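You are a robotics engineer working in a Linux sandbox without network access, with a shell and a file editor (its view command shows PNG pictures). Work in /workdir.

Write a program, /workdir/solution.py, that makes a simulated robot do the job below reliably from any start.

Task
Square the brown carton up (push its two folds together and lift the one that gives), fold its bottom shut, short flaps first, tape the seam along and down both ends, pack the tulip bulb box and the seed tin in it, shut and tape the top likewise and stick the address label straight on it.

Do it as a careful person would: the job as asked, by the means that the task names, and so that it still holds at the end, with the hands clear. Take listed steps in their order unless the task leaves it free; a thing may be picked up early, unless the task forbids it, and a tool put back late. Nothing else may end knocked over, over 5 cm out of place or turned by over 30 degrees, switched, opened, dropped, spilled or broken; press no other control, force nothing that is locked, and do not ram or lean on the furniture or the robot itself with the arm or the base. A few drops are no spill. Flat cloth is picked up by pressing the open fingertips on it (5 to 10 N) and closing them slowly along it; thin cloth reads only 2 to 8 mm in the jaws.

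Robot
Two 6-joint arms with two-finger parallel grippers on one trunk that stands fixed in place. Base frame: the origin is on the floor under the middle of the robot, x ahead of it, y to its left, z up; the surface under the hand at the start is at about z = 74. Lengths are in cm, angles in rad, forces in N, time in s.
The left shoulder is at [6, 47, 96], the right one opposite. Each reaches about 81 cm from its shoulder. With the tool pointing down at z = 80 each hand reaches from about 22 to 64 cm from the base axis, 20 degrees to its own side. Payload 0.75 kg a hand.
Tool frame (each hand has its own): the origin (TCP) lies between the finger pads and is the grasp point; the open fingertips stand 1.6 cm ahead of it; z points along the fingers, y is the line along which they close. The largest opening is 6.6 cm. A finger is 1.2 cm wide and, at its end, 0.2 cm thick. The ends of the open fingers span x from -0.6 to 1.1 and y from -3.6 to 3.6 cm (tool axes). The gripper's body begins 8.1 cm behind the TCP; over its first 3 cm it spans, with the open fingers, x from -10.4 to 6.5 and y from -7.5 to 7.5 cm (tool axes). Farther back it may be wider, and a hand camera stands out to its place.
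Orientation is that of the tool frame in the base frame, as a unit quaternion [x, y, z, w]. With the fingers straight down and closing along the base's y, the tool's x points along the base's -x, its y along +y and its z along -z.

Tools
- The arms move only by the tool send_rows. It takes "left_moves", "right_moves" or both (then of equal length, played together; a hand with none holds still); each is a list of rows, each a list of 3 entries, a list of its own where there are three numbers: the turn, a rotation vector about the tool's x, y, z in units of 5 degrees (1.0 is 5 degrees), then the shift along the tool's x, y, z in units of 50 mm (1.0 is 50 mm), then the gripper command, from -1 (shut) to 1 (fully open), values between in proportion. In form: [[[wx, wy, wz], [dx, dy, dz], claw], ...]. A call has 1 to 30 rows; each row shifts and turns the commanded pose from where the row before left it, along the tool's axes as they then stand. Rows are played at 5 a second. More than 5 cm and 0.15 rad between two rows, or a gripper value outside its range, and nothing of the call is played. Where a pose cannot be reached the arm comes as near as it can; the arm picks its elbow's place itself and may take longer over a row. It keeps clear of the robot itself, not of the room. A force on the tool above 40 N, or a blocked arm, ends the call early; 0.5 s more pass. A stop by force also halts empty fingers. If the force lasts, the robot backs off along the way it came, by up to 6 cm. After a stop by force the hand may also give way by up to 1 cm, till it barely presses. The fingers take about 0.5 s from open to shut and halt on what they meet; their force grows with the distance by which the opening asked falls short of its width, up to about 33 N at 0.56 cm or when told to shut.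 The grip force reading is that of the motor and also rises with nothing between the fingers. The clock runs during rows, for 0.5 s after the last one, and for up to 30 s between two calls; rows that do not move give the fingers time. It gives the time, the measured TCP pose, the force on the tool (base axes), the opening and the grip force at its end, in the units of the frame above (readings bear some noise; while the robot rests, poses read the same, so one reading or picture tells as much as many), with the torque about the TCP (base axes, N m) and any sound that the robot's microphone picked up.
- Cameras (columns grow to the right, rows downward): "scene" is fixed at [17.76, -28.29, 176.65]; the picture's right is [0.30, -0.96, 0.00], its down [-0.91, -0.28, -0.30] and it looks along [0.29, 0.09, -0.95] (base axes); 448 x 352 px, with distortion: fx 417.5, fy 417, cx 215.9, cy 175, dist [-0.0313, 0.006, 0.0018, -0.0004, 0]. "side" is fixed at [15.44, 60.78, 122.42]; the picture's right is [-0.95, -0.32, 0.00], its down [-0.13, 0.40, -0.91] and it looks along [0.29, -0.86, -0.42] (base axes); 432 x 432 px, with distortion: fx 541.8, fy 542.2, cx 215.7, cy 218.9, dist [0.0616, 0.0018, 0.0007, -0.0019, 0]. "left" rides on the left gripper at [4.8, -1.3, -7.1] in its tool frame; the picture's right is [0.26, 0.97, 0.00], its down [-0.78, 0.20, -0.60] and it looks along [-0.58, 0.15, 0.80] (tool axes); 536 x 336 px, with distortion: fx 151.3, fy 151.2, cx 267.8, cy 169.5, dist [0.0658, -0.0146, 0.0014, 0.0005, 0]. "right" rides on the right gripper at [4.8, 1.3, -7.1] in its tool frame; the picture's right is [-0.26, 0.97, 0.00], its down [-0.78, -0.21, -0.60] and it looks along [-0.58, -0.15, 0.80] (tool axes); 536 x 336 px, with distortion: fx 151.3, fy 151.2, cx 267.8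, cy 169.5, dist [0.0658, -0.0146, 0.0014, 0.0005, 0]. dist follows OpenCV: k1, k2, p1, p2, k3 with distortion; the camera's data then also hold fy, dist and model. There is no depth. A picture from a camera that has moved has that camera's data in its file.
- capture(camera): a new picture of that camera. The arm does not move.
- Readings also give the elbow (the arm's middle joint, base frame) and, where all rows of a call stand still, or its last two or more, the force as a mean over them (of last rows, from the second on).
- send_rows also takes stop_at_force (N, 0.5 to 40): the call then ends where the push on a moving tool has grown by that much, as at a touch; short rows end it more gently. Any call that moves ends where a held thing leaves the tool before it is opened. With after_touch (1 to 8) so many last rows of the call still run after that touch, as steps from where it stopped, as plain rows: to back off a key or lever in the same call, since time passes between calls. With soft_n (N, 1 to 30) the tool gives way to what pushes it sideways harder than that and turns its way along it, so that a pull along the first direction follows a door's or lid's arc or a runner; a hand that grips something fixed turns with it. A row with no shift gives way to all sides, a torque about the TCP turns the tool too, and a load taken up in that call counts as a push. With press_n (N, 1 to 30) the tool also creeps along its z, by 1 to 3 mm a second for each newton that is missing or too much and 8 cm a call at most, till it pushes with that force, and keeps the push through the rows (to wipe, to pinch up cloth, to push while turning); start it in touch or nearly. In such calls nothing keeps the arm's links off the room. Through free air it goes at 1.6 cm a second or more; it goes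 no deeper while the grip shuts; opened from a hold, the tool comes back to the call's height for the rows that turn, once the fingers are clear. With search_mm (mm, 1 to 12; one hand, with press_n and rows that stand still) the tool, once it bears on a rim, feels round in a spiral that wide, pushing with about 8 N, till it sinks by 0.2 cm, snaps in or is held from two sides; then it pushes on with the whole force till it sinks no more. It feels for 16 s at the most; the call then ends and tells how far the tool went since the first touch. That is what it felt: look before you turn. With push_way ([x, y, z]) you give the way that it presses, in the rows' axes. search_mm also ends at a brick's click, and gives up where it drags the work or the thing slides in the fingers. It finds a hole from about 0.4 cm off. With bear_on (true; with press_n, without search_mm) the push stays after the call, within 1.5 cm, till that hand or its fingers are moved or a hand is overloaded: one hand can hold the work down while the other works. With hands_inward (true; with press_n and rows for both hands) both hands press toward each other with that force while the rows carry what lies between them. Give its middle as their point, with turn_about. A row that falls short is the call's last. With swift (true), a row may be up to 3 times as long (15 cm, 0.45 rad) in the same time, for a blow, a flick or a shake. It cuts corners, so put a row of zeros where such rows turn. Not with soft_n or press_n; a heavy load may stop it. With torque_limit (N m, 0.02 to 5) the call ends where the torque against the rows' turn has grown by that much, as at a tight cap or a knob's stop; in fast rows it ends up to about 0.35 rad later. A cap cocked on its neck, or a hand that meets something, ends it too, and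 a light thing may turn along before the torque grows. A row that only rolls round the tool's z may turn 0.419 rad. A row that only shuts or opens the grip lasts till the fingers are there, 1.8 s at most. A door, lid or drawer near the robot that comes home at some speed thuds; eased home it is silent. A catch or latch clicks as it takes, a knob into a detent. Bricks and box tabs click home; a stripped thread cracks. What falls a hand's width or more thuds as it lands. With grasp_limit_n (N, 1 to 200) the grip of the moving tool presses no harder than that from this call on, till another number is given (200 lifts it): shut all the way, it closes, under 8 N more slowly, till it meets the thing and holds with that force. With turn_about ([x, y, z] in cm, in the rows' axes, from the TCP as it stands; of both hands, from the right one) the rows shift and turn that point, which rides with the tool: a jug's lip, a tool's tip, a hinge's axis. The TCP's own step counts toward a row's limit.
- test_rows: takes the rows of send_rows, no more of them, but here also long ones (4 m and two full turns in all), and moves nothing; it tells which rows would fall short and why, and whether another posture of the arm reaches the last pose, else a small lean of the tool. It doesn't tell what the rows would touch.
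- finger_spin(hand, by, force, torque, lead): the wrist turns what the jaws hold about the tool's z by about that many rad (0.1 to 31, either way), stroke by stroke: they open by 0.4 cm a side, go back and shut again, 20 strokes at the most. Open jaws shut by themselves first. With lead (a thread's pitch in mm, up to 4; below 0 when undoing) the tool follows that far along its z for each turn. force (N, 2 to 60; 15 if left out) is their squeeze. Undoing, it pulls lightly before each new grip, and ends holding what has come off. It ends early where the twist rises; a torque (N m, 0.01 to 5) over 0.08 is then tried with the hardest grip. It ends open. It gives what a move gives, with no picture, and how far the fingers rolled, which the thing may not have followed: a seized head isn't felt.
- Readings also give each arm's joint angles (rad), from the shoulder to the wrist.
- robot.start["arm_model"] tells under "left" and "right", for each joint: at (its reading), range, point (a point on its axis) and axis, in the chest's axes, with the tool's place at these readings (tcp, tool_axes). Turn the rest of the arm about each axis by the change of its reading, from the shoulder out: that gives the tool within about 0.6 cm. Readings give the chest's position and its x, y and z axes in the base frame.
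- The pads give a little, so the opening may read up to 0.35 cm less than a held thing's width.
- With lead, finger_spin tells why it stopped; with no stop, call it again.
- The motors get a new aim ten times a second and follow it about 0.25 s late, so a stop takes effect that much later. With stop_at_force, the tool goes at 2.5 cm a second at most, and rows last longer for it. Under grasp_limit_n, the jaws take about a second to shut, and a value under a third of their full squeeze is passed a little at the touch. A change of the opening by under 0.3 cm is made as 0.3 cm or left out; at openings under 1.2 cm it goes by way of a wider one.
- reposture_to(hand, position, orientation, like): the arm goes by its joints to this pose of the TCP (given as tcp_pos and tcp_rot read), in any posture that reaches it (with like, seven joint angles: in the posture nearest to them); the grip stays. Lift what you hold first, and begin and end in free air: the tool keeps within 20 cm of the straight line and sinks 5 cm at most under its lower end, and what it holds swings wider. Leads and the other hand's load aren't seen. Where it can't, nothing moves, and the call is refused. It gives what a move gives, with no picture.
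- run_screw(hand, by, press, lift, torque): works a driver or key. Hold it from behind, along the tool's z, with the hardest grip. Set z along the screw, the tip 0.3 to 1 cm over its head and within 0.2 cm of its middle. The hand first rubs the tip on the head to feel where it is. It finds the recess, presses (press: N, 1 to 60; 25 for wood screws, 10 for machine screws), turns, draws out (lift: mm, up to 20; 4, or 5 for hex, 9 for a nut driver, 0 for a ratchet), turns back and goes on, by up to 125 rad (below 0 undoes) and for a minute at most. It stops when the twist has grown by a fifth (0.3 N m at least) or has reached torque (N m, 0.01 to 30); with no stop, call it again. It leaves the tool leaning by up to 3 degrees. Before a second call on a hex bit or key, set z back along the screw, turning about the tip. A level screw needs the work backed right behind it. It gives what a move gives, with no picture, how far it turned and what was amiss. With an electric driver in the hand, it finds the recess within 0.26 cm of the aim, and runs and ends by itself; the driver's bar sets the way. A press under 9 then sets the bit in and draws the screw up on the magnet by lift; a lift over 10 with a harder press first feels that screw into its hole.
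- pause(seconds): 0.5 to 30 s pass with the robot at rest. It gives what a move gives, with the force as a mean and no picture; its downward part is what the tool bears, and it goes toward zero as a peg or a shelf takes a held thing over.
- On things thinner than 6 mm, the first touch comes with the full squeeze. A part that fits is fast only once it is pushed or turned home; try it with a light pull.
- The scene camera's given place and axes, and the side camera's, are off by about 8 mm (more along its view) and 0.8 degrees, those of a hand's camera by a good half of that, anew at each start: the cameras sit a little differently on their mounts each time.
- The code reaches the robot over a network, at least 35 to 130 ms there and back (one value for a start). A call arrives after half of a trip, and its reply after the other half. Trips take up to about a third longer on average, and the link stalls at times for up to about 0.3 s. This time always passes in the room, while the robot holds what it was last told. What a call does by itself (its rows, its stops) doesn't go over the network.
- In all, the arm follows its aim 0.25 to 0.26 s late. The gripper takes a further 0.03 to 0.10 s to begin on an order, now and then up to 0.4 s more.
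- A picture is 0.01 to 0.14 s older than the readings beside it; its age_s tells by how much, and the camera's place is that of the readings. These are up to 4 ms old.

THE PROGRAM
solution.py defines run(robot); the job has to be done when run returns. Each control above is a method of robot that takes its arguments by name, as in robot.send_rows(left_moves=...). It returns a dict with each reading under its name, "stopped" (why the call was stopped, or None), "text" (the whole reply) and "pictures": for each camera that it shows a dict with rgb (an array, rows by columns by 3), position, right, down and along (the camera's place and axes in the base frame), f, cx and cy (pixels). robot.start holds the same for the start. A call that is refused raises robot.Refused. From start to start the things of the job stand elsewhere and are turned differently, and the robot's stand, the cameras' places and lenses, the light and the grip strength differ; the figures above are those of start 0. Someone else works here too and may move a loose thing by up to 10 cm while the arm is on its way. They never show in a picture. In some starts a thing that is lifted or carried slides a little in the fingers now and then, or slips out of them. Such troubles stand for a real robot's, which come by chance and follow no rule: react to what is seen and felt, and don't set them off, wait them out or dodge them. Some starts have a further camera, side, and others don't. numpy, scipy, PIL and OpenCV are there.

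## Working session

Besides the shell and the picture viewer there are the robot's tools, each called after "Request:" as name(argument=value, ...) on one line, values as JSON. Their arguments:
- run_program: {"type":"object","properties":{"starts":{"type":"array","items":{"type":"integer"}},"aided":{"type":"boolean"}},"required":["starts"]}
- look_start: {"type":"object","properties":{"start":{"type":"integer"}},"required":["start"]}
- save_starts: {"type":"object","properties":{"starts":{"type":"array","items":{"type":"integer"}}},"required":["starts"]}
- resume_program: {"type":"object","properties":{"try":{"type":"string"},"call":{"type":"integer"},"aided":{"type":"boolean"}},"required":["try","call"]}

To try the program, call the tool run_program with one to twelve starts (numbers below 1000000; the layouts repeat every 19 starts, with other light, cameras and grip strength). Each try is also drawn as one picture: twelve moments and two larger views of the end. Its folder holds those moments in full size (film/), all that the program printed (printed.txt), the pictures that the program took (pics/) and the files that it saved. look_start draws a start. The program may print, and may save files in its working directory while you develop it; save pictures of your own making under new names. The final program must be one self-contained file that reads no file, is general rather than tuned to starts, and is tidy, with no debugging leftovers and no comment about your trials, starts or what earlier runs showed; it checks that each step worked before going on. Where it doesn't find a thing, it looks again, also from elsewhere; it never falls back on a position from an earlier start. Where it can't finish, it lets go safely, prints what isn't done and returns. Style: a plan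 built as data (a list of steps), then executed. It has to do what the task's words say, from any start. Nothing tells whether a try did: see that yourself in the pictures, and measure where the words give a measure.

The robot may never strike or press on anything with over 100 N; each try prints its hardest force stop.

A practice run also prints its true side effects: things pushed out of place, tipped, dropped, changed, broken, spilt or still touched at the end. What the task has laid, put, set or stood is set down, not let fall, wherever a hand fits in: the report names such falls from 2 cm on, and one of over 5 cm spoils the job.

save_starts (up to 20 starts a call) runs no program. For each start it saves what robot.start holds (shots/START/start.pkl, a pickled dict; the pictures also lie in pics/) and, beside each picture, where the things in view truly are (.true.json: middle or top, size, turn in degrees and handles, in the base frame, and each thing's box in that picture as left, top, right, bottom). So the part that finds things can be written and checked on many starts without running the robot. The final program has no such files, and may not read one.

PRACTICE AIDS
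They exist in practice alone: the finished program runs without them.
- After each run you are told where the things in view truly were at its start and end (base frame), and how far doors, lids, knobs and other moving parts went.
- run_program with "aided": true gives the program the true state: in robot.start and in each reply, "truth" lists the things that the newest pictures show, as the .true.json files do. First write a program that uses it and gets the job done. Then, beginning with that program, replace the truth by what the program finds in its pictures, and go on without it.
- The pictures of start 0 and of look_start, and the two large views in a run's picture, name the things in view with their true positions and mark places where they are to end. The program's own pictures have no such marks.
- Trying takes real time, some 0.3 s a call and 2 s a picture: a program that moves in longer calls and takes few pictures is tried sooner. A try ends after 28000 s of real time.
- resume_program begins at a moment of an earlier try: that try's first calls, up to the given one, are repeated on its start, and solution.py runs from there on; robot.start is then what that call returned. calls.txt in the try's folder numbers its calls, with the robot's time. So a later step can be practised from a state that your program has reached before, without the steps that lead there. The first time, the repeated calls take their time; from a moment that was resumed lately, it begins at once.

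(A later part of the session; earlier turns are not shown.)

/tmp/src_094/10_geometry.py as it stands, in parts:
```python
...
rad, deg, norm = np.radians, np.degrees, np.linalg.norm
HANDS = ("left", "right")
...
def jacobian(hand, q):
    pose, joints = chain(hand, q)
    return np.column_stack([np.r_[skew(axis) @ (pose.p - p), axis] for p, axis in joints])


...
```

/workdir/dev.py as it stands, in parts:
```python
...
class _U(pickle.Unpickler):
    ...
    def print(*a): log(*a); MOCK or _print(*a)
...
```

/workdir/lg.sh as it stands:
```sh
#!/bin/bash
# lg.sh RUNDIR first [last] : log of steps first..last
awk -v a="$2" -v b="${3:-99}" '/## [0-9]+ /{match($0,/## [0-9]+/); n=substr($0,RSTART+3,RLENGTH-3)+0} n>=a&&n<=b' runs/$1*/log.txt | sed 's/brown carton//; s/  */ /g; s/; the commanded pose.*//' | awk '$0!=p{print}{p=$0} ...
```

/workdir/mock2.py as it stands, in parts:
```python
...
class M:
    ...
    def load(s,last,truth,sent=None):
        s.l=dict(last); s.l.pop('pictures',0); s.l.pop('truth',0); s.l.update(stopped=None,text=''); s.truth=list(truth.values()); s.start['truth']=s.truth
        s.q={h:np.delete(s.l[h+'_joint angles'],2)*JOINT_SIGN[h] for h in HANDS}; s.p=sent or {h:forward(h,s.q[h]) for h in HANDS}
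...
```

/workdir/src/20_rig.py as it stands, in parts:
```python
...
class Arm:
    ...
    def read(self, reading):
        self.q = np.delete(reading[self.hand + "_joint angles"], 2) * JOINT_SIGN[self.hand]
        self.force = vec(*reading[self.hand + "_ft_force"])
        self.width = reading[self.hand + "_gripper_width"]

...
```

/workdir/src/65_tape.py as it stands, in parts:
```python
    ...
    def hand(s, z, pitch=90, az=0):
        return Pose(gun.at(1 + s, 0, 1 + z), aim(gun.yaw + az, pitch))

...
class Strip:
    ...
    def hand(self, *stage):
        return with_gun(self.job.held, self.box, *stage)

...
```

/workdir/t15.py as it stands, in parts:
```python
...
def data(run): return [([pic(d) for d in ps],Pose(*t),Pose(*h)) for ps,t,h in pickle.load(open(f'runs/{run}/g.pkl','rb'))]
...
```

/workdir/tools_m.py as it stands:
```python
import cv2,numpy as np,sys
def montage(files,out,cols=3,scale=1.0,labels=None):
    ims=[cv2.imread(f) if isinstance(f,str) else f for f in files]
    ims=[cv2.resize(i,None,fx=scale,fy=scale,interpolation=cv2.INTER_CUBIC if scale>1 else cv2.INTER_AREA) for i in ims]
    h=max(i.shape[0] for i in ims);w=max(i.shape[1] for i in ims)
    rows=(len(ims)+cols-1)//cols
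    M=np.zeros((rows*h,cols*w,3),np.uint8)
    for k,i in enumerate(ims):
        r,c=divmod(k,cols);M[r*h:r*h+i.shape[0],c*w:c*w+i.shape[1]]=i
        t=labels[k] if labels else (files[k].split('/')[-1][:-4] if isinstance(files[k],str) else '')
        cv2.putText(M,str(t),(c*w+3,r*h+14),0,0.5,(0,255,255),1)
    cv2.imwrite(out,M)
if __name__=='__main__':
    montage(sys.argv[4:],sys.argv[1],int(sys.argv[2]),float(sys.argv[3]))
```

```bash
cd /workdir && ls runs | tail -20; for r in 096_start2 097_start3; do echo == $r; grep -n -A22 "^def at_short_flap" runs/$r/solution.py | head -5; grep -A17 "^def crease_short_flaps" runs/$r/solution.py; done; for r in runs/096_* runs/097_* runs/099_*; do echo $r; W=170 ./lg.sh $(basename $r) 8 8 | head -7; done
```

```text
092_start0
093_start0
094_start0
095_start0
096_start13
096_start2
096_start4
096_start7
097_start1
097_start13
097_start2
097_start3
097_start5
097_start7
098_start7
099_start3
099_start6
099_start8
099_start9
mock
== 096_start2
1242:def at_short_flap(box, side, angle, az, pitch, off=0.4, up=0):
1243-    inward, z = beside_flap(angle, np.interp(angle, (30, 75, 135, 160), (6.3, 4.0, 3.5, 3.3)), off)
1244-    return box.tool(side * (LONG - inward), 0, z - 0.4 + up, 90 + 90 * side + az, pitch, 90 * side)
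1245-
1246-
def crease_short_flaps(job):
    """Fold both short flaps in at once, so that the pushes cancel, and let them spring back."""
    rig, box = job.rig, job.box

    def both(*stages):
        return {hand: [at_short_flap(box, side, angle, 0, 60, off, up) for angle, off, up in stages]
                for hand, side in zip(HANDS, (-1, 1))}

    rig.left.grip = rig.right.grip = -1
    rig.fly(**both((0, 3, 8), (0, 2, 0), (105, 0.4, 0)))
    rig.move(**both((0, 2, 0)))
    rig.settle(*HANDS)
    rig.move(step=1, hold=3, **both(*[(angle, 0.4, 0) for angle in range(0, 106, 15)]))
    rig.move(step=2, **both((60, 1, 0), (40, 2.5, 2), (0, 4, 10)))


def pin_short_flaps(job):
    """Overbend the right short flap, hold the left one, and wedge the right fingers between their tips."""
== 097_start3
1250:def at_short_flap(box, side, angle, az, pitch, off=0.4, up=0, roll=90):
1251-    inward, z = beside_flap(angle, np.interp(angle, (30, 75, 135, 160), (6.3, 4.0, 3.5, 3.3)), off)
1252-    return box.tool(side * (LONG - inward), 0, z - 0.4 + up, 90 + 90 * side + az, pitch, roll * side)
1253-
1254-
def crease_short_flaps(job):
    """Fold both short flaps in at once, so that the pushes cancel; the spread fingertips keep the walls square."""
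    rig, box = job.rig, job.box

    def both(*stages):
        return {hand: [at_short_flap(box, side, angle, 0, 60, off, up, 0) for angle, off, up in stages]
                for hand, side in zip(HANDS, (-1, 1))}

    rig.left.grip = rig.right.grip = 1
    rig.fly(**both((0, 3, 8), (0, 2, 0), (96, 0.5, 0)))
    rig.move(**both((0, 2, 0)))
    rig.settle(*HANDS)
    rig.move(step=1, hold=5, **both(*[(angle, 0.5, 0) for angle in range(0, 97, 16)]))
    job.trace("box")
    rig.move(step=2, **both((60, 1, 0), (40, 2.5, 2), (0, 4, 10)))


def pin_short_flaps(job):
runs/096_start13
runs/096_start2
## 8 fold the bottom's short flaps
 see standing carton (34.7,-13.6,-69) [ 8.4 0.9 1.8 -1.6 1.7 -0.2 -0. ] m=0.35 #184 | wall [-1.2 -8.2 -5.2] -0.3
 see standing carton (35.4,-12.3,-64) [ 3.2 0.3 -0.1 53. 53. -0. -0.1] m=0.44 #195 | wall [-0.6 -8.3 -5.2] -1.7
== 9 call 195 t 336
runs/096_start4
## 8 fold the bottom's short flaps
 see standing carton (38.3,-11.0,-61) [ 1.4 2.2 0.2 2.6 2.1 0. -0.1] m=0.45 #171 | wall [-0.4 -7.5 -5.2] -1.5
 see standing carton (38.5,-10.6,-61) [ 1.5 0. -0.9 53. 53. 0.2 0.1] m=0.51 #182 | wall [-0.2 -7.6 -5.2] -1.5
== 9 call 182 t 314
runs/096_start7
## 8 fold the bottom's short flaps
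 see standing carton (39.0,-12.3,-62) [ 1.1 1. 1.4 2. 3. -0. -0. ] m=0.36 #175 | wall [-0.6 -8. -5.2] 0.2
 see standing carton (38.7,-12.4,-62) [ 0.5 3.4 -1.1 53. 53. 0.5 -0.1] m=0.41 #186 | wall [ 0.1 -7.7 -5.2] -1.3
== 9 call 186 t 331
runs/097_start1
## 8 fold the bottom's short flaps
 see standing carton (38.3,-11.4,-61) [ 2.1 1.6 -1.5 5.6 -2.7 0.6 0.4] m=0.40 #196 | wall [ 0.2 -7.4 -5.2] -1.1
 l tip [35. -5.4 91.4] err [ 0.11 -0.46 0.9 ] [-1.2 -0.8 -0. ] F [ 1. -4. 8.] w 6.55
 r tip [ 41.6 -17.3 91.4] err [-0.31 0.77 0.49] [ 0.6 0.1 -0.1] F [0. 2. 6.] w 6.57
 leftB=84 leftW=88 rightB=90 c=[ 38.6 -10.9 86.6] yaw=-59 ez=0.00 a=[ 0. 0. -1.]
 see standing carton (38.6,-11.3,-59) [ 1.5 2. -1. 53. 53. 0.3 -0.1] m=0.45 #208 | wall [-0.2 -7.5 -5.2] -1.3
== 9 call 208 t 351
runs/097_start13
runs/097_start2
runs/097_start3
## 8 fold the bottom's short flaps
 see standing carton (39.3,-12.3,-61) [ 1.3 6. 1. -1.9 1.9 -0.1 0.1] m=0.40 #211 | wall [-0.5 -8.3 -5.2] 0.7
 l tip [36. -6.3 91.4] err [ 0.3 -0.03 0.74] [-0.5 -0.5 0.2] F [-2. 4. 10.] w 6.56
 r tip [ 42.5 -18.3 91.4] err [ 1.03 -1.22 -0. ] [-0.4 -0.4 -1.7] F [ 3. -5. 3.] w 6.58
 leftB=85 leftW=87 rightB=9 c=[ 37.4 -10.2 86.6] yaw=-61 ez=0.00 a=[ 0. 0. -1.]
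 see standing carton (37.8,-9.8,-59) [ 1.6 3.2 0.2 53. 53. -0. 0.1] m=0.47 #223 | wall [-0.5 -8.3 -5.2] -0.2
== 9 call 223 t 369
runs/097_start5
## 8 fold the bottom's short flaps
 see standing carton (38.6,-12.7,-62) [ 1. 8.9 -3.1 3.5 -2.6 -0. 0.6] m=0.42 #185 | wall [ 0.5 -7.1 -5.2] -0.8
 l tip [35.4 -6.7 91.4] err [ 0.17 -0.44 0.96] [-1.3 -0.6 -0. ] F [ 1. -4. 7.] w 6.6
 r tip [ 41.9 -18.8 91.4] err [-0.17 0.82 0.67] [ 0.9 0.1 -0.6] F [2. 3. 7.] w 6.55
 leftB=81 leftW=88 rightB=86 c=[ 39.2 -12.6 86.6] yaw=-60 ez=0.00 a=[ 0. 0. -1.]
 see standing carton (38.8,-12.8,-60) [ 0.9 9.4 -3.2 53. 53. 0. 0.6] m=0.47 #196 | wall [ 0.1 -7.1 -5.2] -0.4
== 9 call 196 t 335
runs/097_start7
## 8 fold the bottom's short flaps
 see standing carton (39.4,-12.0,-61) [ 1.9 -10.3 3.4 1.7 3. 0. 0. ] m=0.34 #182 | wall [-0.8 -8.3 -5.2] -0.2
 l tip [36.1 -6.1 91.4] err [ 0.24 -0.34 0.82] [-1.1 -0.6 0.2] F [ 2. -4. 7.] w 6.6
 r tip [ 42.7 -18. 91.4] err [-0.18 0.63 0.69] [ 0.8 0.2 -0.9] F [-0. 1. 10.] w 6.56
 frontB=-10 leftB=83 leftW=87 rightB=84 c=[ 38.5 -12.2 86.6] yaw=-59 ez=0.00 a=[ 0. 0. -1.]
 see standing carton (39.0,-12.2,-59) [ 0.9 -9.1 -0.2 53. 53. 0.5 0.1] m=0.37 #192 | wall [-0.3 -8.2 -5.2] -0.2
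== 9 call 192 t 330
runs/099_start3
## 8 fold the bottom's short flaps
 see standing carton (39.2,-12.6,-62) [ 1.4 5.1 0.8 -2.2 1.4 -0.2 0.1] m=0.40 #253 | wall [-0.5 -8.2 -5.2] 0.4
 l tip [35.9 -6.6 91.4] err [-0.07 -0.2 0.18] [-0. -0.1 0.3] F [-0. -2. 4.] w 6.6
 r tip [ 42.4 -18.6 91.4] err [ 0.26 -0.28 -0.02] [ 0.1 -0.1 -0.4] F [2. 0. 2.] w 6.56
 leftW=45 c=[ 37.7 -13.8 86.6] yaw=-177 ez=0.00 a=[ 0. 0. -1.]
 see standing carton (40.3,-2.6,-26) [ 0.6 0.6 0. 53. 53. -0. -0.2] m=0.23 #265 | wall [ -0.7 -14.2 -5.2] -21.2
 see standing carton (52.1,-11.3,-28) [ 0. -0.3 0.6 53. 53. 0.1 -0.1] m=0.36 #271 | wall [-14.8 -12. -5.2] -22.9
runs/099_start6
## 8 fold the bottom's short flaps
 see standing carton (38.5,-11.7,-61) [ 1.6 7.4 -2.2 3. -2.7 -0. 0.5] m=0.43 #197 | wall [-0.3 -7.5 -5.2] -0.2
 l tip [35.2 -5.8 91.4] err [-0.1 -0.09 0.28] [-0.8 0.4 0.5] F [-1. 0. 6.] w 6.59
 r tip [ 41.8 -17.7 91.4] err [ 0.25 -0.35 0.01] [ 0. 0. -0.4] F [ 1. -0. 2.] w 6.59
 leftW=45 c=[ 37.3 -12.1 86.6] yaw=-174 ez=0.00 a=[ 0. 0. -1.]
 see standing carton (41.2,-2.3,-43) [-0.1 0.6 0. 53. 53. 0.1 -0.2] m=0.12 #210 | wall [ 2.1 -14.3 -5.2] -40.4
 see standing carton (38.8,-9.9,-66) [ 0.1 0. -1.9 53. 53. -0.1 -0.2] m=0.11 #216 | wall [ 1.4 -7.1 -5.2] -62.7
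runs/099_start8
## 8 fold the bottom's short flaps
 see standing carton (36.7,-11.7,-62) [ 1.2 6.5 -2.1 6.5 -5.6 0. 0. ] m=0.37 #183 | wall [ 0.5 -7.1 -5.2] -0.4
 l tip [33.5 -5.6 91.4] err [-0.14 -0.32 0.32] [-0.3 -0.2 -0.2] F [-0. -0. 6.] w 6.59
 r tip [ 39.8 -17.7 91.4] err [ 0.1 -0.04 -0.19] [-0.3 -0. -0.6] F [ 1. -0. 3.] w 6.57
 leftW=44 c=[ 35.2 -12.5 86.6] yaw=-177 ez=0.00 a=[ 0. 0. -1.]
 see standing carton (29.0,-5.2,-118) [-0.1 0. -0.9 53. 53. 0. 0. ] m=0.09 #194 | wall [ 6.7 5.6 -5.2] 67.9
 see standing carton (47.8,-10.0,-29) [-0.2 -0. -1.2 53. 53. -0. -0. ] m=0.39 #200 | wall [-13. -11.5 -5.2] -23.1
runs/099_start9
## 8 fold the bottom's short flaps
 see standing carton (38.6,-11.9,-62) [ 1.7 6.9 -1.4 3.7 0.4 0.2 0.4] m=0.36 #173 | wall [-0.2 -7.7 -5.2] -0.2
 l tip [35.4 -5.9 91.4] err [-0.16 -0.33 0.41] [-0.5 -0. 0. ] F [-1. -0. 2.] w 6.58
 r tip [ 41.8 -18. 91.4] err [ 0.2 -0.38 0.03] [-0.2 0. -0.3] F [ 1. -0. 2.] w 6.59
 leftW=45 c=[ 37.4 -13. 86.6] yaw=-177 ez=0.00 a=[ 0. 0. -1.]
 see standing carton (42.0,-7.5,-117) [-0.1 -0.7 0. 53. 53. 0. 0. ] m=0.12 #186 | wall [ 8.4 -5.5 -5.2] 70.0
 see standing carton (52.9,-8.0,-34) [ 0.5 0. 0.7 53. 53. 0.1 0. ] m=0.11 #192 | wall [-13.9 -14.6 -5.2] -26.7
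```

```bash
cd /workdir && cat src/40_things.py | head -50; cat dev.py | head -150; cat e.py; ls runs/099_start9 runs/099_start9/film
```

```text
# ---------------------------------------------------------------- the things' measures and shapes

CARD, FLAP = 0.35, 7.5
LONG, WIDE, HIGH = 10.68, 7.68, 5.15  # from the carton's middle to its walls' and long flaps' creases
FLAT = 2 * (LONG + WIDE)  # from fold to fold of the flat carton
ON_FLAPS, ON_BOTTOM = TABLE + 2 * HIGH + FLAP - 0.05, TABLE + 2 * HIGH + 0.1  # heights of the upper creases
ROLLER, ROLLER_RADIUS = vec(23.45, -3.27, 0), 1.25  # in the gun's frame, from the handle's middle
NOSE, GUN_LEVEL = 24.0, TABLE + 2.9
GUN_HEFT = vec(45, 4, 0)
PINCH = 0.6  # how far ahead of the TCP a handle pivots
LABEL, LABEL_LEVEL = (11.4, 7.6), TABLE + 7.5

# An item's stowage: how far right of the carton's middle it goes, and the turn, tilt and lean of the hand there.
Item = namedtuple("Item", "name length width height oblong weight stowage")
TULIPS = Item("tulip bulb box", 13.0, 5.2, 7.0, True, 1.5, (0.4, 90, 5, 0))
TIN = Item("seed tin", 5.5, 5.5, 7.5, False, 1.0, (-5.7, 141, 1, 16))


def both_ways(half):
    return -half, half


def tube_shape(angle):
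    """The lying carton, from its left fold, with its side walls raised by angle."""
    s, z = 2 * WIDE * cos(angle), 2 * WIDE * abs(sin(angle))
    ends, width = vec(0.22, 2 * LONG - 0.22), both_ways(HIGH + FLAP + 0.1)
    return [("card", np.vstack([cuboid(ends, width, (0, CARD)), cuboid(ends + s, width, z + 1.5 * CARD)]))]


def box_shape(level, shear=0, near=0, far=0, left=0, right=0, *sway):
    """The standing carton, from the middle of its upper creases, with its flaps bent in by these angles."""
    def walls(z):
        return cuboid(both_ways(LONG + CARD / 2), both_ways(WIDE + CARD / 2), z)

    def flap(out, half, reach, z, angle):
        crease = np.outer(both_ways(half), np.cross(Z, out)) + (reach + CARD / 2) * out + z * Z
        return np.vstack([crease, crease + FLAP * (cos(angle) * Z - sin(angle) * out)])

    parts = [walls((-2 * HIGH, 0))]
    if level == ON_FLAPS:
        parts.append(np.vstack([walls(-2 * HIGH), walls(TABLE - level) + (*sway, 0)]))
    if near < 80:
        parts += [flap(-Y, LONG - 0.2, WIDE, 0, near), flap(Y, LONG - 0.2, WIDE, 0, far)]
    if left < 30:
        parts += [flap(-X, WIDE - 0.3, LONG, -0.4, left), flap(X, WIDE - 0.3, LONG, -0.4, right)]
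    parts = [("card", part) for part in parts] + [("lit card", walls(CARD / 2))] * int(near >= 80)
    return [(shade, part + np.outer(part[:, 1] * sin(shear), X)) for shade, part in parts]

# ---------------- development harness (not part of the final program)
import warnings; warnings.simplefilter("ignore")
import os,pickle,base64,zlib,time,traceback,io
np.set_printoptions(suppress=True,precision=2,linewidth=200)
_print=print
MOCK=bool(os.environ.get('MOCK')); TRACE=set(); LOG=[]
def log(*a,end='\n'): LOG.append(' '.join(map(str,a))+end); MOCK and _print(*a,end=end)
def flush():
    if not MOCK: open('log.txt','w').write(''.join(LOG))
class Proxy:
    def __init__(s,robot,n=0): s.r=robot; s.n=n; s.start=robot.start; s.Refused=robot.Refused; s.truth={}; s.all={}; s.t=0; s.pics=0; s.note(robot.start)
    def note(s,r):
        if isinstance(r.get('truth'),list) and r['truth']: s.truth={t['name']:t for t in r['truth']}; s.all.update(s.truth)
        if 'left_tcp_pos' in r: s.last=r; s.t=r.get('t',0)
    def __getattr__(s,k):
        if k.startswith('__') or k=='r': raise AttributeError(k)
        def f(**kw):
            s.n+=1
            try: r=getattr(s.r,k)(**kw)
            except s.Refused as e: log('  REFUSED',s.n,k,kw.get('hand'),np.round(s.last[kw['hand']+'_joint angles'],2) if 'hand' in kw else '',np.round(kw.get('like',0),2),e); raise
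            s.note(r); s.pics+=k=='capture'
            ex=[l[:200] for l in r.get('text','').split('\n') if l.strip() and 'stops so far' not in l and not l.startswith(('t:','left_','right_','left joints','right joints','chest ','truth','picture'))] if k!='capture' else []
            if ex and not MOCK: log('  [',s.n,ex,']') if 'heard' not in ex[0] or len(ex)>1 else log(ex[0][7:].upper(),end=' ')
            return r
        return f
    def __getstate__(s): return {'n':s.n,'all':s.all,'last':{k:v for k,v in s.last.items() if k!='pictures'}}
Eyes.__getstate__=lambda s:{**s.__dict__,'latest':{}}
class _P(pickle.Pickler):
    def persistent_id(s,o):
        if isinstance(o,type) and globals().get(o.__name__) is o and o.__module__==__name__: return o.__name__
class _U(pickle.Unpickler):
    def persistent_load(s,n): return globals()[n]
def ck(job,name):
    if not MOCK: f=io.BytesIO(); _P(f).dump(job); open(f'ck_{name}.bin','wb').write(zlib.compress(f.getvalue()))
    log(f'== {name} call {job.rig.robot.n} t {job.rig.robot.t:.0f}'); flush()
def restore(robot):
    job=_U(io.BytesIO(zlib.decompress(base64.b64decode(SAVED)))).load(); old=job.rig.robot.__dict__
    if MOCK: robot.load(old['last'],old['all'],{h:a.sent for h,a in job.rig.arms.items()})
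    job.rig.robot=Proxy(robot,old['n']); job.rig.robot.all={**old['all'],**job.rig.robot.all}; job.rig.robot.last=old['last']; job.rig.heard=''; job.__dict__.setdefault('holding',False); job.places.setdefault('gun',job.gun); [a.__dict__.setdefault('unsure',False) for a in job.rig.arms.values()]; return job
def show(job,*hands,tag=''):
    for h in hands:
        a=job.rig.arms[h]; p,t=a.pose,a.target
        log(f' {tag}{h[0]} tip',tip_of(t).round(1),'err',(tip_of(p)-tip_of(t)).round(2),deg(rotvec(p.R@t.R.T)).round(1),'F',a.force.round(0),'w',a.width)
def tbox(T):
    T={k[13:]:v for k,v in T.items() if k.startswith('brown carton')}
    ax=lambda **S:unit(sum(s*vec(*T[n.replace('_',' ')]['axis']) for n,s in S.items() if n.replace('_',' ') in T))
    a=ax(left_wall=-1,right_wall=-1,back_wall=-1)
    e=ax(front_bottom_flap=-1,back_bottom_flap=1,front_top_flap=1,back_top_flap=-1)
    u=ax(left_bottom_flap=1,right_bottom_flap=-1,left_top_flap=-1,right_top_flap=1)
    c=np.mean([vec(*T[n]['centre'])+d for n,d in (('left wall',10.68*e),('right wall',-10.68*e),('back wall',-7.68*u),('',7.68*u)) if n in T],0)
    e=unit(e-a*(a@e)); return c,np.column_stack([e,a,np.cross(e,a)]),deg(np.arccos(e@u))
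def describe(T):
    s=' '.join(f"{n[13:].replace(' wall','W').replace(' bottom flap','B').replace(' top flap','T')}={t['now']:.0f}" for n,t in sorted(T.items()) if "now" in t and (abs(t["now"])>2.5 or "wall" in n) and n[13:] not in ("back wall","right wall"))
    try: c,R,th=tbox(T); s+=f" c={c.round(1)} yaw={wrap(azimuth(R[:,0])+90,180)-90:.0f} ez={R[2,0]:.2f} a={R[:,1].round(2)}"
    except Exception: pass
    return s
def state(job,*cams,tag=''):
    r=job.rig.robot; T={}
    for c in cams or ('scene',): r.truth={}; r.capture(camera=c); T.update(r.truth)
    r.truth=T; log('   ',tag,describe(T)); return T
def gun_pose(job,cam='right'):
    r=job.rig.robot
    if cam: r.capture(camera=cam)
    g=r.all['red tape gun']; P=job.rig.right.pose; h=vec(*g['handles'][0]); d=vec(*g['centre'])-h
    w=unit(np.cross(d,P.R[:,1])); u=turn(w,-deg(np.arctan2(1.8,9.35)))@unit(d); G=np.column_stack([u,np.cross(w,u),w]); return Pose(P.R.T@(h-P.p),P.R.T@G)
pl=lambda p:f"({p.p[0]:.1f},{p.p[1]:.1f},{p.yaw:.0f})"
def report(job,name,place,extras,match,picture):
    r=job.rig.robot; T=r.truth; s=f"   see {name} {pl(place) if place else ''} {np.round(extras,1) if len(extras) else ''} m={match:.2f} #{r.n}"
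    try:
        if name=='held': h=gun_pose(job,None); s+=f" true {deg(np.arctan2(h.R[0,0],h.R[2,0])):.1f} {(h.R.T@h.p).round(1)} roller err {(held_pose(*extras).p+held_pose(*extras).R@ROLLER-h.p-h.R@ROLLER).round(1)}"
        elif 'carton' in name:
            s+=' | '+describe(T); w=T['brown carton']
            if name[0]=='l': s+=f" front err {(place.at(LONG)-w['centre'])[:2].round(1)} {wrap(place.yaw-w['yaw'],90):.1f}"
            else: l=place.local(vec(*w['centre'])); s+=f" wall {l.round(1)} {wrap(place.yaw-w['yaw'],180):.1f}"
        else:
            t=T[{'label':'address label','tape gun':'red tape gun'}.get(name,name)]; c=t['handles'][0] if name=='tape gun' else t['centre']
            s+=f" err {(place.p-c)[:2].round(1)} {wrap(place.yaw-t['yaw'],90):.0f}"
    except Exception as e: pass
    log(s)
Job.report=report
def trace(job,k,*a):
    arm=job.rig.right; box=job.box; r=job.rig.robot
    if k=='step':
        if a[0]>FIRST: ck(job,str(a[0])); globals()['FIRST']=a[0]
        log('##',a[0],PLAN[a[0]].what)
        if MOCK: r.r.step=a[0]
        return
    if k=='places': log('   places',{n:pl(p) for n,p in job.places.items()},'from',pl(job.flat),'leaflet',[(pl(b.place),b.half.round()) for b in job.leaflet[:1]]); return
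    if k in('misfit','floor','az','pinch'): log('  ',k,*[np.round(x,1 if k!='misfit' else 0) for x in a]); return
    if MOCK: return
    if k=='hands': show(job,*HANDS); return
    aided=bool(r.all) and k in TRACE
    if k=='roller':
        f=lambda P:box.local(P.p+P.R@arm.lever).round(1); s=''
        if aided: h=gun_pose(job); P=arm.pose; G=box.R.T@P.R@h.R; s=f"true {box.local(P.p+P.R@(h.p+h.R@ROLLER)).round(1)} lean {deg(np.arctan2(G[0,0],-G[2,0])):.0f}"
        log('  ',f(arm.target),f(arm.pose),(box.R.T@arm.force).round(),arm.width,s)
        if 'slide' in TRACE:
            L=job.rig.left; r.truth={}; r.capture(camera='scene'); T=r.truth; s=''
            try: c,R,th=tbox(T); s=f"box {box.local(c).round(1)} yaw {wrap(azimuth(R[:,0])-box.yaw,180):.0f} ez {R[2,0]:.2f} "+' '.join(f"{n[13]}{n.split()[-2][0].upper()}{t['now']:.0f}" for n,t in sorted(T.items()) if 'flap' in n and 'now' in t)
            except Exception: pass
            log('        L',box.local(tip_of(L.pose)).round(1),(box.R.T@L.force).round(),s)
            job.rolls=getattr(job,'rolls',0)+1
            if job.rolls==globals().get('ROLLS'): raise KeyError('enough')
        return
    if k=='item': show(job,'left')
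    if not aided: return
    if k in('box','tube'): show(job,*HANDS); state(job,'scene')
    if k=='label': r.capture(camera='scene'); l=r.all['address label']; log('   label',box.local(vec(*l['centre'])).round(1),round(wrap(l['yaw']+90-box.yaw)),l['tilt'],l['foot_top_z'])
    if k=='item': r.capture(camera='left'); t=r.all[a[0].name]; log('    item',t['centre'],t['yaw'],t['tilt'],box and box.local(vec(*t['centre'])).round(1))
    if k=='gun': r.capture(camera='right'); g=r.all['red tape gun']; log('  gun',g['handles'][0],g['yaw'],g['tilt'],g['foot_top_z']); show(job,'right')
Job.trace=trace

def go(robot,first=0,last=99,job=None):
    global print
    job=job or (restore(robot) if 'SAVED' in globals() else Job(Proxy(robot))); globals()['JOB']=job
    if MOCK: robot.job=job
    def print(*a): log(*a); MOCK or _print(*a)
    try:
        globals()['FIRST']=first
        n=carry_out(job,PLAN[:last],first)
        if n<len(PLAN[:last]): print('GAVE UP at',n)
        else: ck(job,str(n))
    except Exception as e:
        if MOCK: raise
        print('CRASH',repr(e)[:200]); log(traceback.format_exc())
    flush(); return job
DATA=[]
def _note(s,r,hands,o=Rig.note):
    if not MOCK and not r['stopped']:
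        for h in hands:
            a=s.arms[h]; q=np.delete(r[h+'_joint angles'],2)*JOINT_SIGN[h]; c=inverse(h,a.sent,q)
            if c is not None and not a.unsure: DATA.append(np.r_[FIRST,s.robot.n,h=='right',q,c,a.goal,r[h+'_ft_force'],r[h+'_moment'],a.push,a.lever,a.heft])
    return o(s,r,hands)
Rig.note=_note
_flush=flush
def flush():
    _flush()
    if not MOCK: np.save('data.npy',np.array(DATA))
TRACE={'tube','box','gun','label','roller'}
def run(robot):
    go(robot)
runs/099_start9:
calls.txt
ck_1.bin
ck_2.bin
ck_3.bin
ck_4.bin
ck_5.bin
ck_6.bin
ck_7.bin
ck_8.bin
data.npy
film
film.png
log.txt
pics
printed.txt
solution.py

runs/099_start9/film:
00_0s.png
01_20s.png
02_47s.png
03_76s.png
04_108s.png
05_134s.png
06_157s.png
07_197s.png
08_227s.png
09_260s.png
10_298s.png
11_340s.png
```

```bash
cd /workdir && cat sv.py; ls runs/099_start9/pics | grep png | tail -12; sed -n 170,187p runs/099_start9/calls.txt | cut -c1-200; python3 sv.py 099_start9 2 1.6 scene -4:-1 
```

```text
# sv.py RUN cols scale [filter regex] [first:last] -> v/a.png
import sys,glob,re
from tools_m import *
r=glob.glob(f'runs/{sys.argv[1].zfill(3)}*')[0]
F=[f for f in sorted(glob.glob(r+'/pics/*.png')) if '/000_' not in f and re.search(sys.argv[4] if len(sys.argv)>4 else '',f.split('/')[-1])]
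if len(sys.argv)>5: F=eval('F['+sys.argv[5]+']')
print(len(F)); montage(F,'v/a.png',int(sys.argv[2]),float(sys.argv[3]))
113_scene.png
144_scene.png
158_scene.png
160_scene.png
162_scene.png
171_scene.png
180_scene.png
201_scene.png
210_scene.png
214_scene.png
218_left.png
223_right.png
170 291.6 s send_rows
171 296.4 s send_rows
172 297.4 s send_rows
173 297.5 s capture
174 298.9 s send_rows
175 302.7 s send_rows
176 303.6 s send_rows
177 304.8 s send_rows
178 305.8 s send_rows
179 306.8 s send_rows
180 307.8 s send_rows
181 312.3 s send_rows
182 312.4 s capture
183 315.0 s send_rows
184 318.8 s send_rows
185 320.0 s send_rows
186 320.1 s capture
187 321.3 s send_rows
3
```

```bash
cd /workdir && python3 sv.py 099_start9 3 1.3 scene -4:-1 
```

```text
3
```

View /workdir/v/a.png

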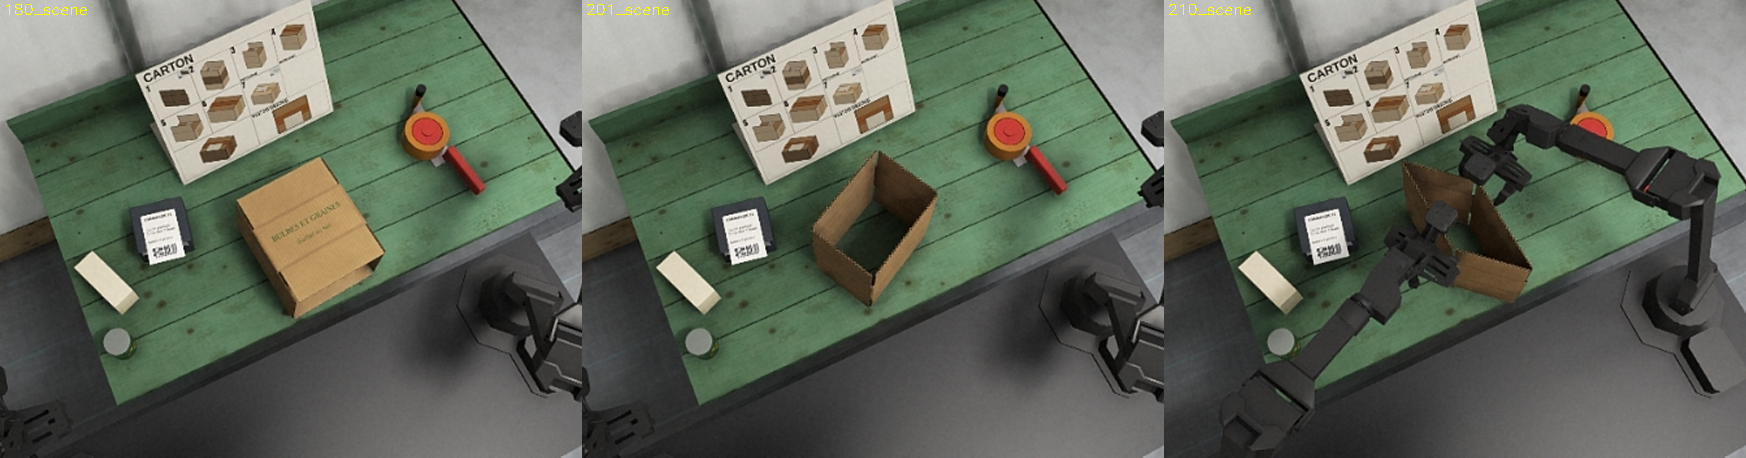

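```bash
cd /workdir && cat > t20.py <<'E'
import numpy as np,glob
exec(open('src/10_geometry.py').read())
np.set_printoptions(suppress=True,precision=2,linewidth=200)
for f in sorted(glob.glob('runs/099*/data.npy')):
    D=np.load(f)
    for h in (0,1):
        d=D[D[:,2]==h]; hand=HANDS[h]
        T=np.array([jacobian(hand,r[3:9]).T@np.r_[-r[21:24]/100,-r[24:27]] for r in d]); E=d[:,9:15]-d[:,3:9]
        out=[]
        for j in range(6):
            A=np.c_[E[:,j],np.ones(len(d))]; k=np.linalg.lstsq(A,T[:,j],rcond=None)[0]; res=T[:,j]-A@k
            out.append(f"{k[0]:6.1f}({res.std():.2f}/{T[:,j].std():.2f})")
        print(f[5:15],hand[0],len(d),*out)
E
python3 t20.py
```

```text
099_start3 l 123    0.7(0.27/0.27)   23.3(0.57/0.63)  102.5(0.65/1.02)    4.9(0.13/0.13)   21.2(0.63/0.64)    0.1(0.02/0.02)
099_start3 r 115   14.2(0.31/0.33)   88.1(1.71/2.04)  115.6(0.94/1.48)    5.3(0.17/0.17)   26.0(0.78/0.79)    1.3(0.04/0.04)
099_start6 l 106   -1.3(0.28/0.28)   22.3(0.58/0.65)  104.8(0.71/1.01)    5.0(0.12/0.12)   43.0(0.64/0.67)    0.3(0.03/0.03)
099_start6 r 70   41.8(0.41/0.52)   92.4(1.83/2.12)  136.4(0.77/1.54)   10.4(0.21/0.22)   21.8(0.87/0.88)    4.7(0.04/0.05)
099_start8 l 94    2.5(0.29/0.29)   21.5(0.65/0.69)   97.1(0.74/1.12)    3.8(0.11/0.11)   27.5(0.65/0.67)    0.5(0.02/0.02)
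099_start8 r 66   38.1(0.38/0.54)   76.3(1.77/2.02)   98.8(0.78/1.46)   15.9(0.26/0.28)   15.2(0.83/0.84)    3.1(0.05/0.05)
099_start9 l 95   -4.6(0.30/0.30)   22.7(0.67/0.73)   65.8(0.89/1.10)    6.4(0.13/0.13)   20.0(0.65/0.66)    1.0(0.03/0.03)
099_start9 r 59    2.0(0.36/0.36)   17.0(0.68/0.71)   76.6(0.99/1.29)   -2.2(0.19/0.19)  -12.5(0.88/0.89)    0.1(0.03/0.03)
```

```bash
cd /workdir && cat > t20.py <<'E'
import numpy as np,glob
exec(open('src/10_geometry.py').read())
np.set_printoptions(suppress=True,precision=1,linewidth=220)
for f in sorted(glob.glob('runs/099*/data.npy'))[1:3]:
    D=np.load(f)
    for h in (0,1):
        d=D[D[:,2]==h]; hand=HANDS[h]
        for a,b in zip(d,d[1:]):
            dp=b[27:30]-a[27:30]
            if norm(dp)>5 and np.abs(b[15:21]-a[15:21]).max()<0.01:
                J=jacobian(hand,b[3:9]); E=(b[9:15]-b[3:9])-(a[9:15]-a[3:9])
                T=J.T@np.r_[-(b[21:24]-a[21:24])/100,-(b[24:27]-a[24:27])]
                print(hand[0],int(b[0]),'dpush',dp,'dF',-(b[21:24]-a[21:24]),'dErr°',deg(E),'dq°',deg(b[3:9]-a[3:9]),'K',T/E)
E
python3 t20.py
```

```text
r 4 dpush [ 0.  0. -8.] dF [-0.8 -0.7 -9.6] dErr° [-0.1  0.5  0.4  0.   0.3 -0.6] dq° [ 0.1  0.1  0.  -0.4 -0.3  0.6] K [ 23.1 395.6 324.7 220.8   9.9   3.7]
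r 4 dpush [0. 0. 8.] dF [-2.5 -1.6  6.3] dErr° [ 0.1 -0.8 -0.2  0.2 -0.4  0.3] dq° [-0.1  0.1 -0.2  0.2  0.4 -0.3] K [ 44.7 133.1 -33.5 -31.5 -94.8   9.1]
r 4 dpush [ 0.  0. -8.] dF [-2.7 -1.3 -4.1] dErr° [-0.1  0.7  0.4  0.3  0.1 -0.4] dq° [ 0.1  0.   0.  -0.3 -0.1  0.4] K [-17.2 186.4 308.5  20.1 383.6  -7.1]
r 4 dpush [0. 0. 8.] dF [-3.  -1.6 11.7] dErr° [ 0.  -0.9  0.1  0.1 -0.2 -0.1] dq° [ 0.   0.2 -0.5 -0.1  0.2  0.1] K [   inf  257.6 -637.1 -198.  -237.3   21.4]/workdir/t20.py:13: RuntimeWarning: divide by zero encountered in divide
  print(hand[0],int(b[0]),'dpush',dp,'dF',-(b[21:24]-a[21:24]),'dErr°',deg(E),'dq°',deg(b[3:9]-a[3:9]),'K',T/E)
```

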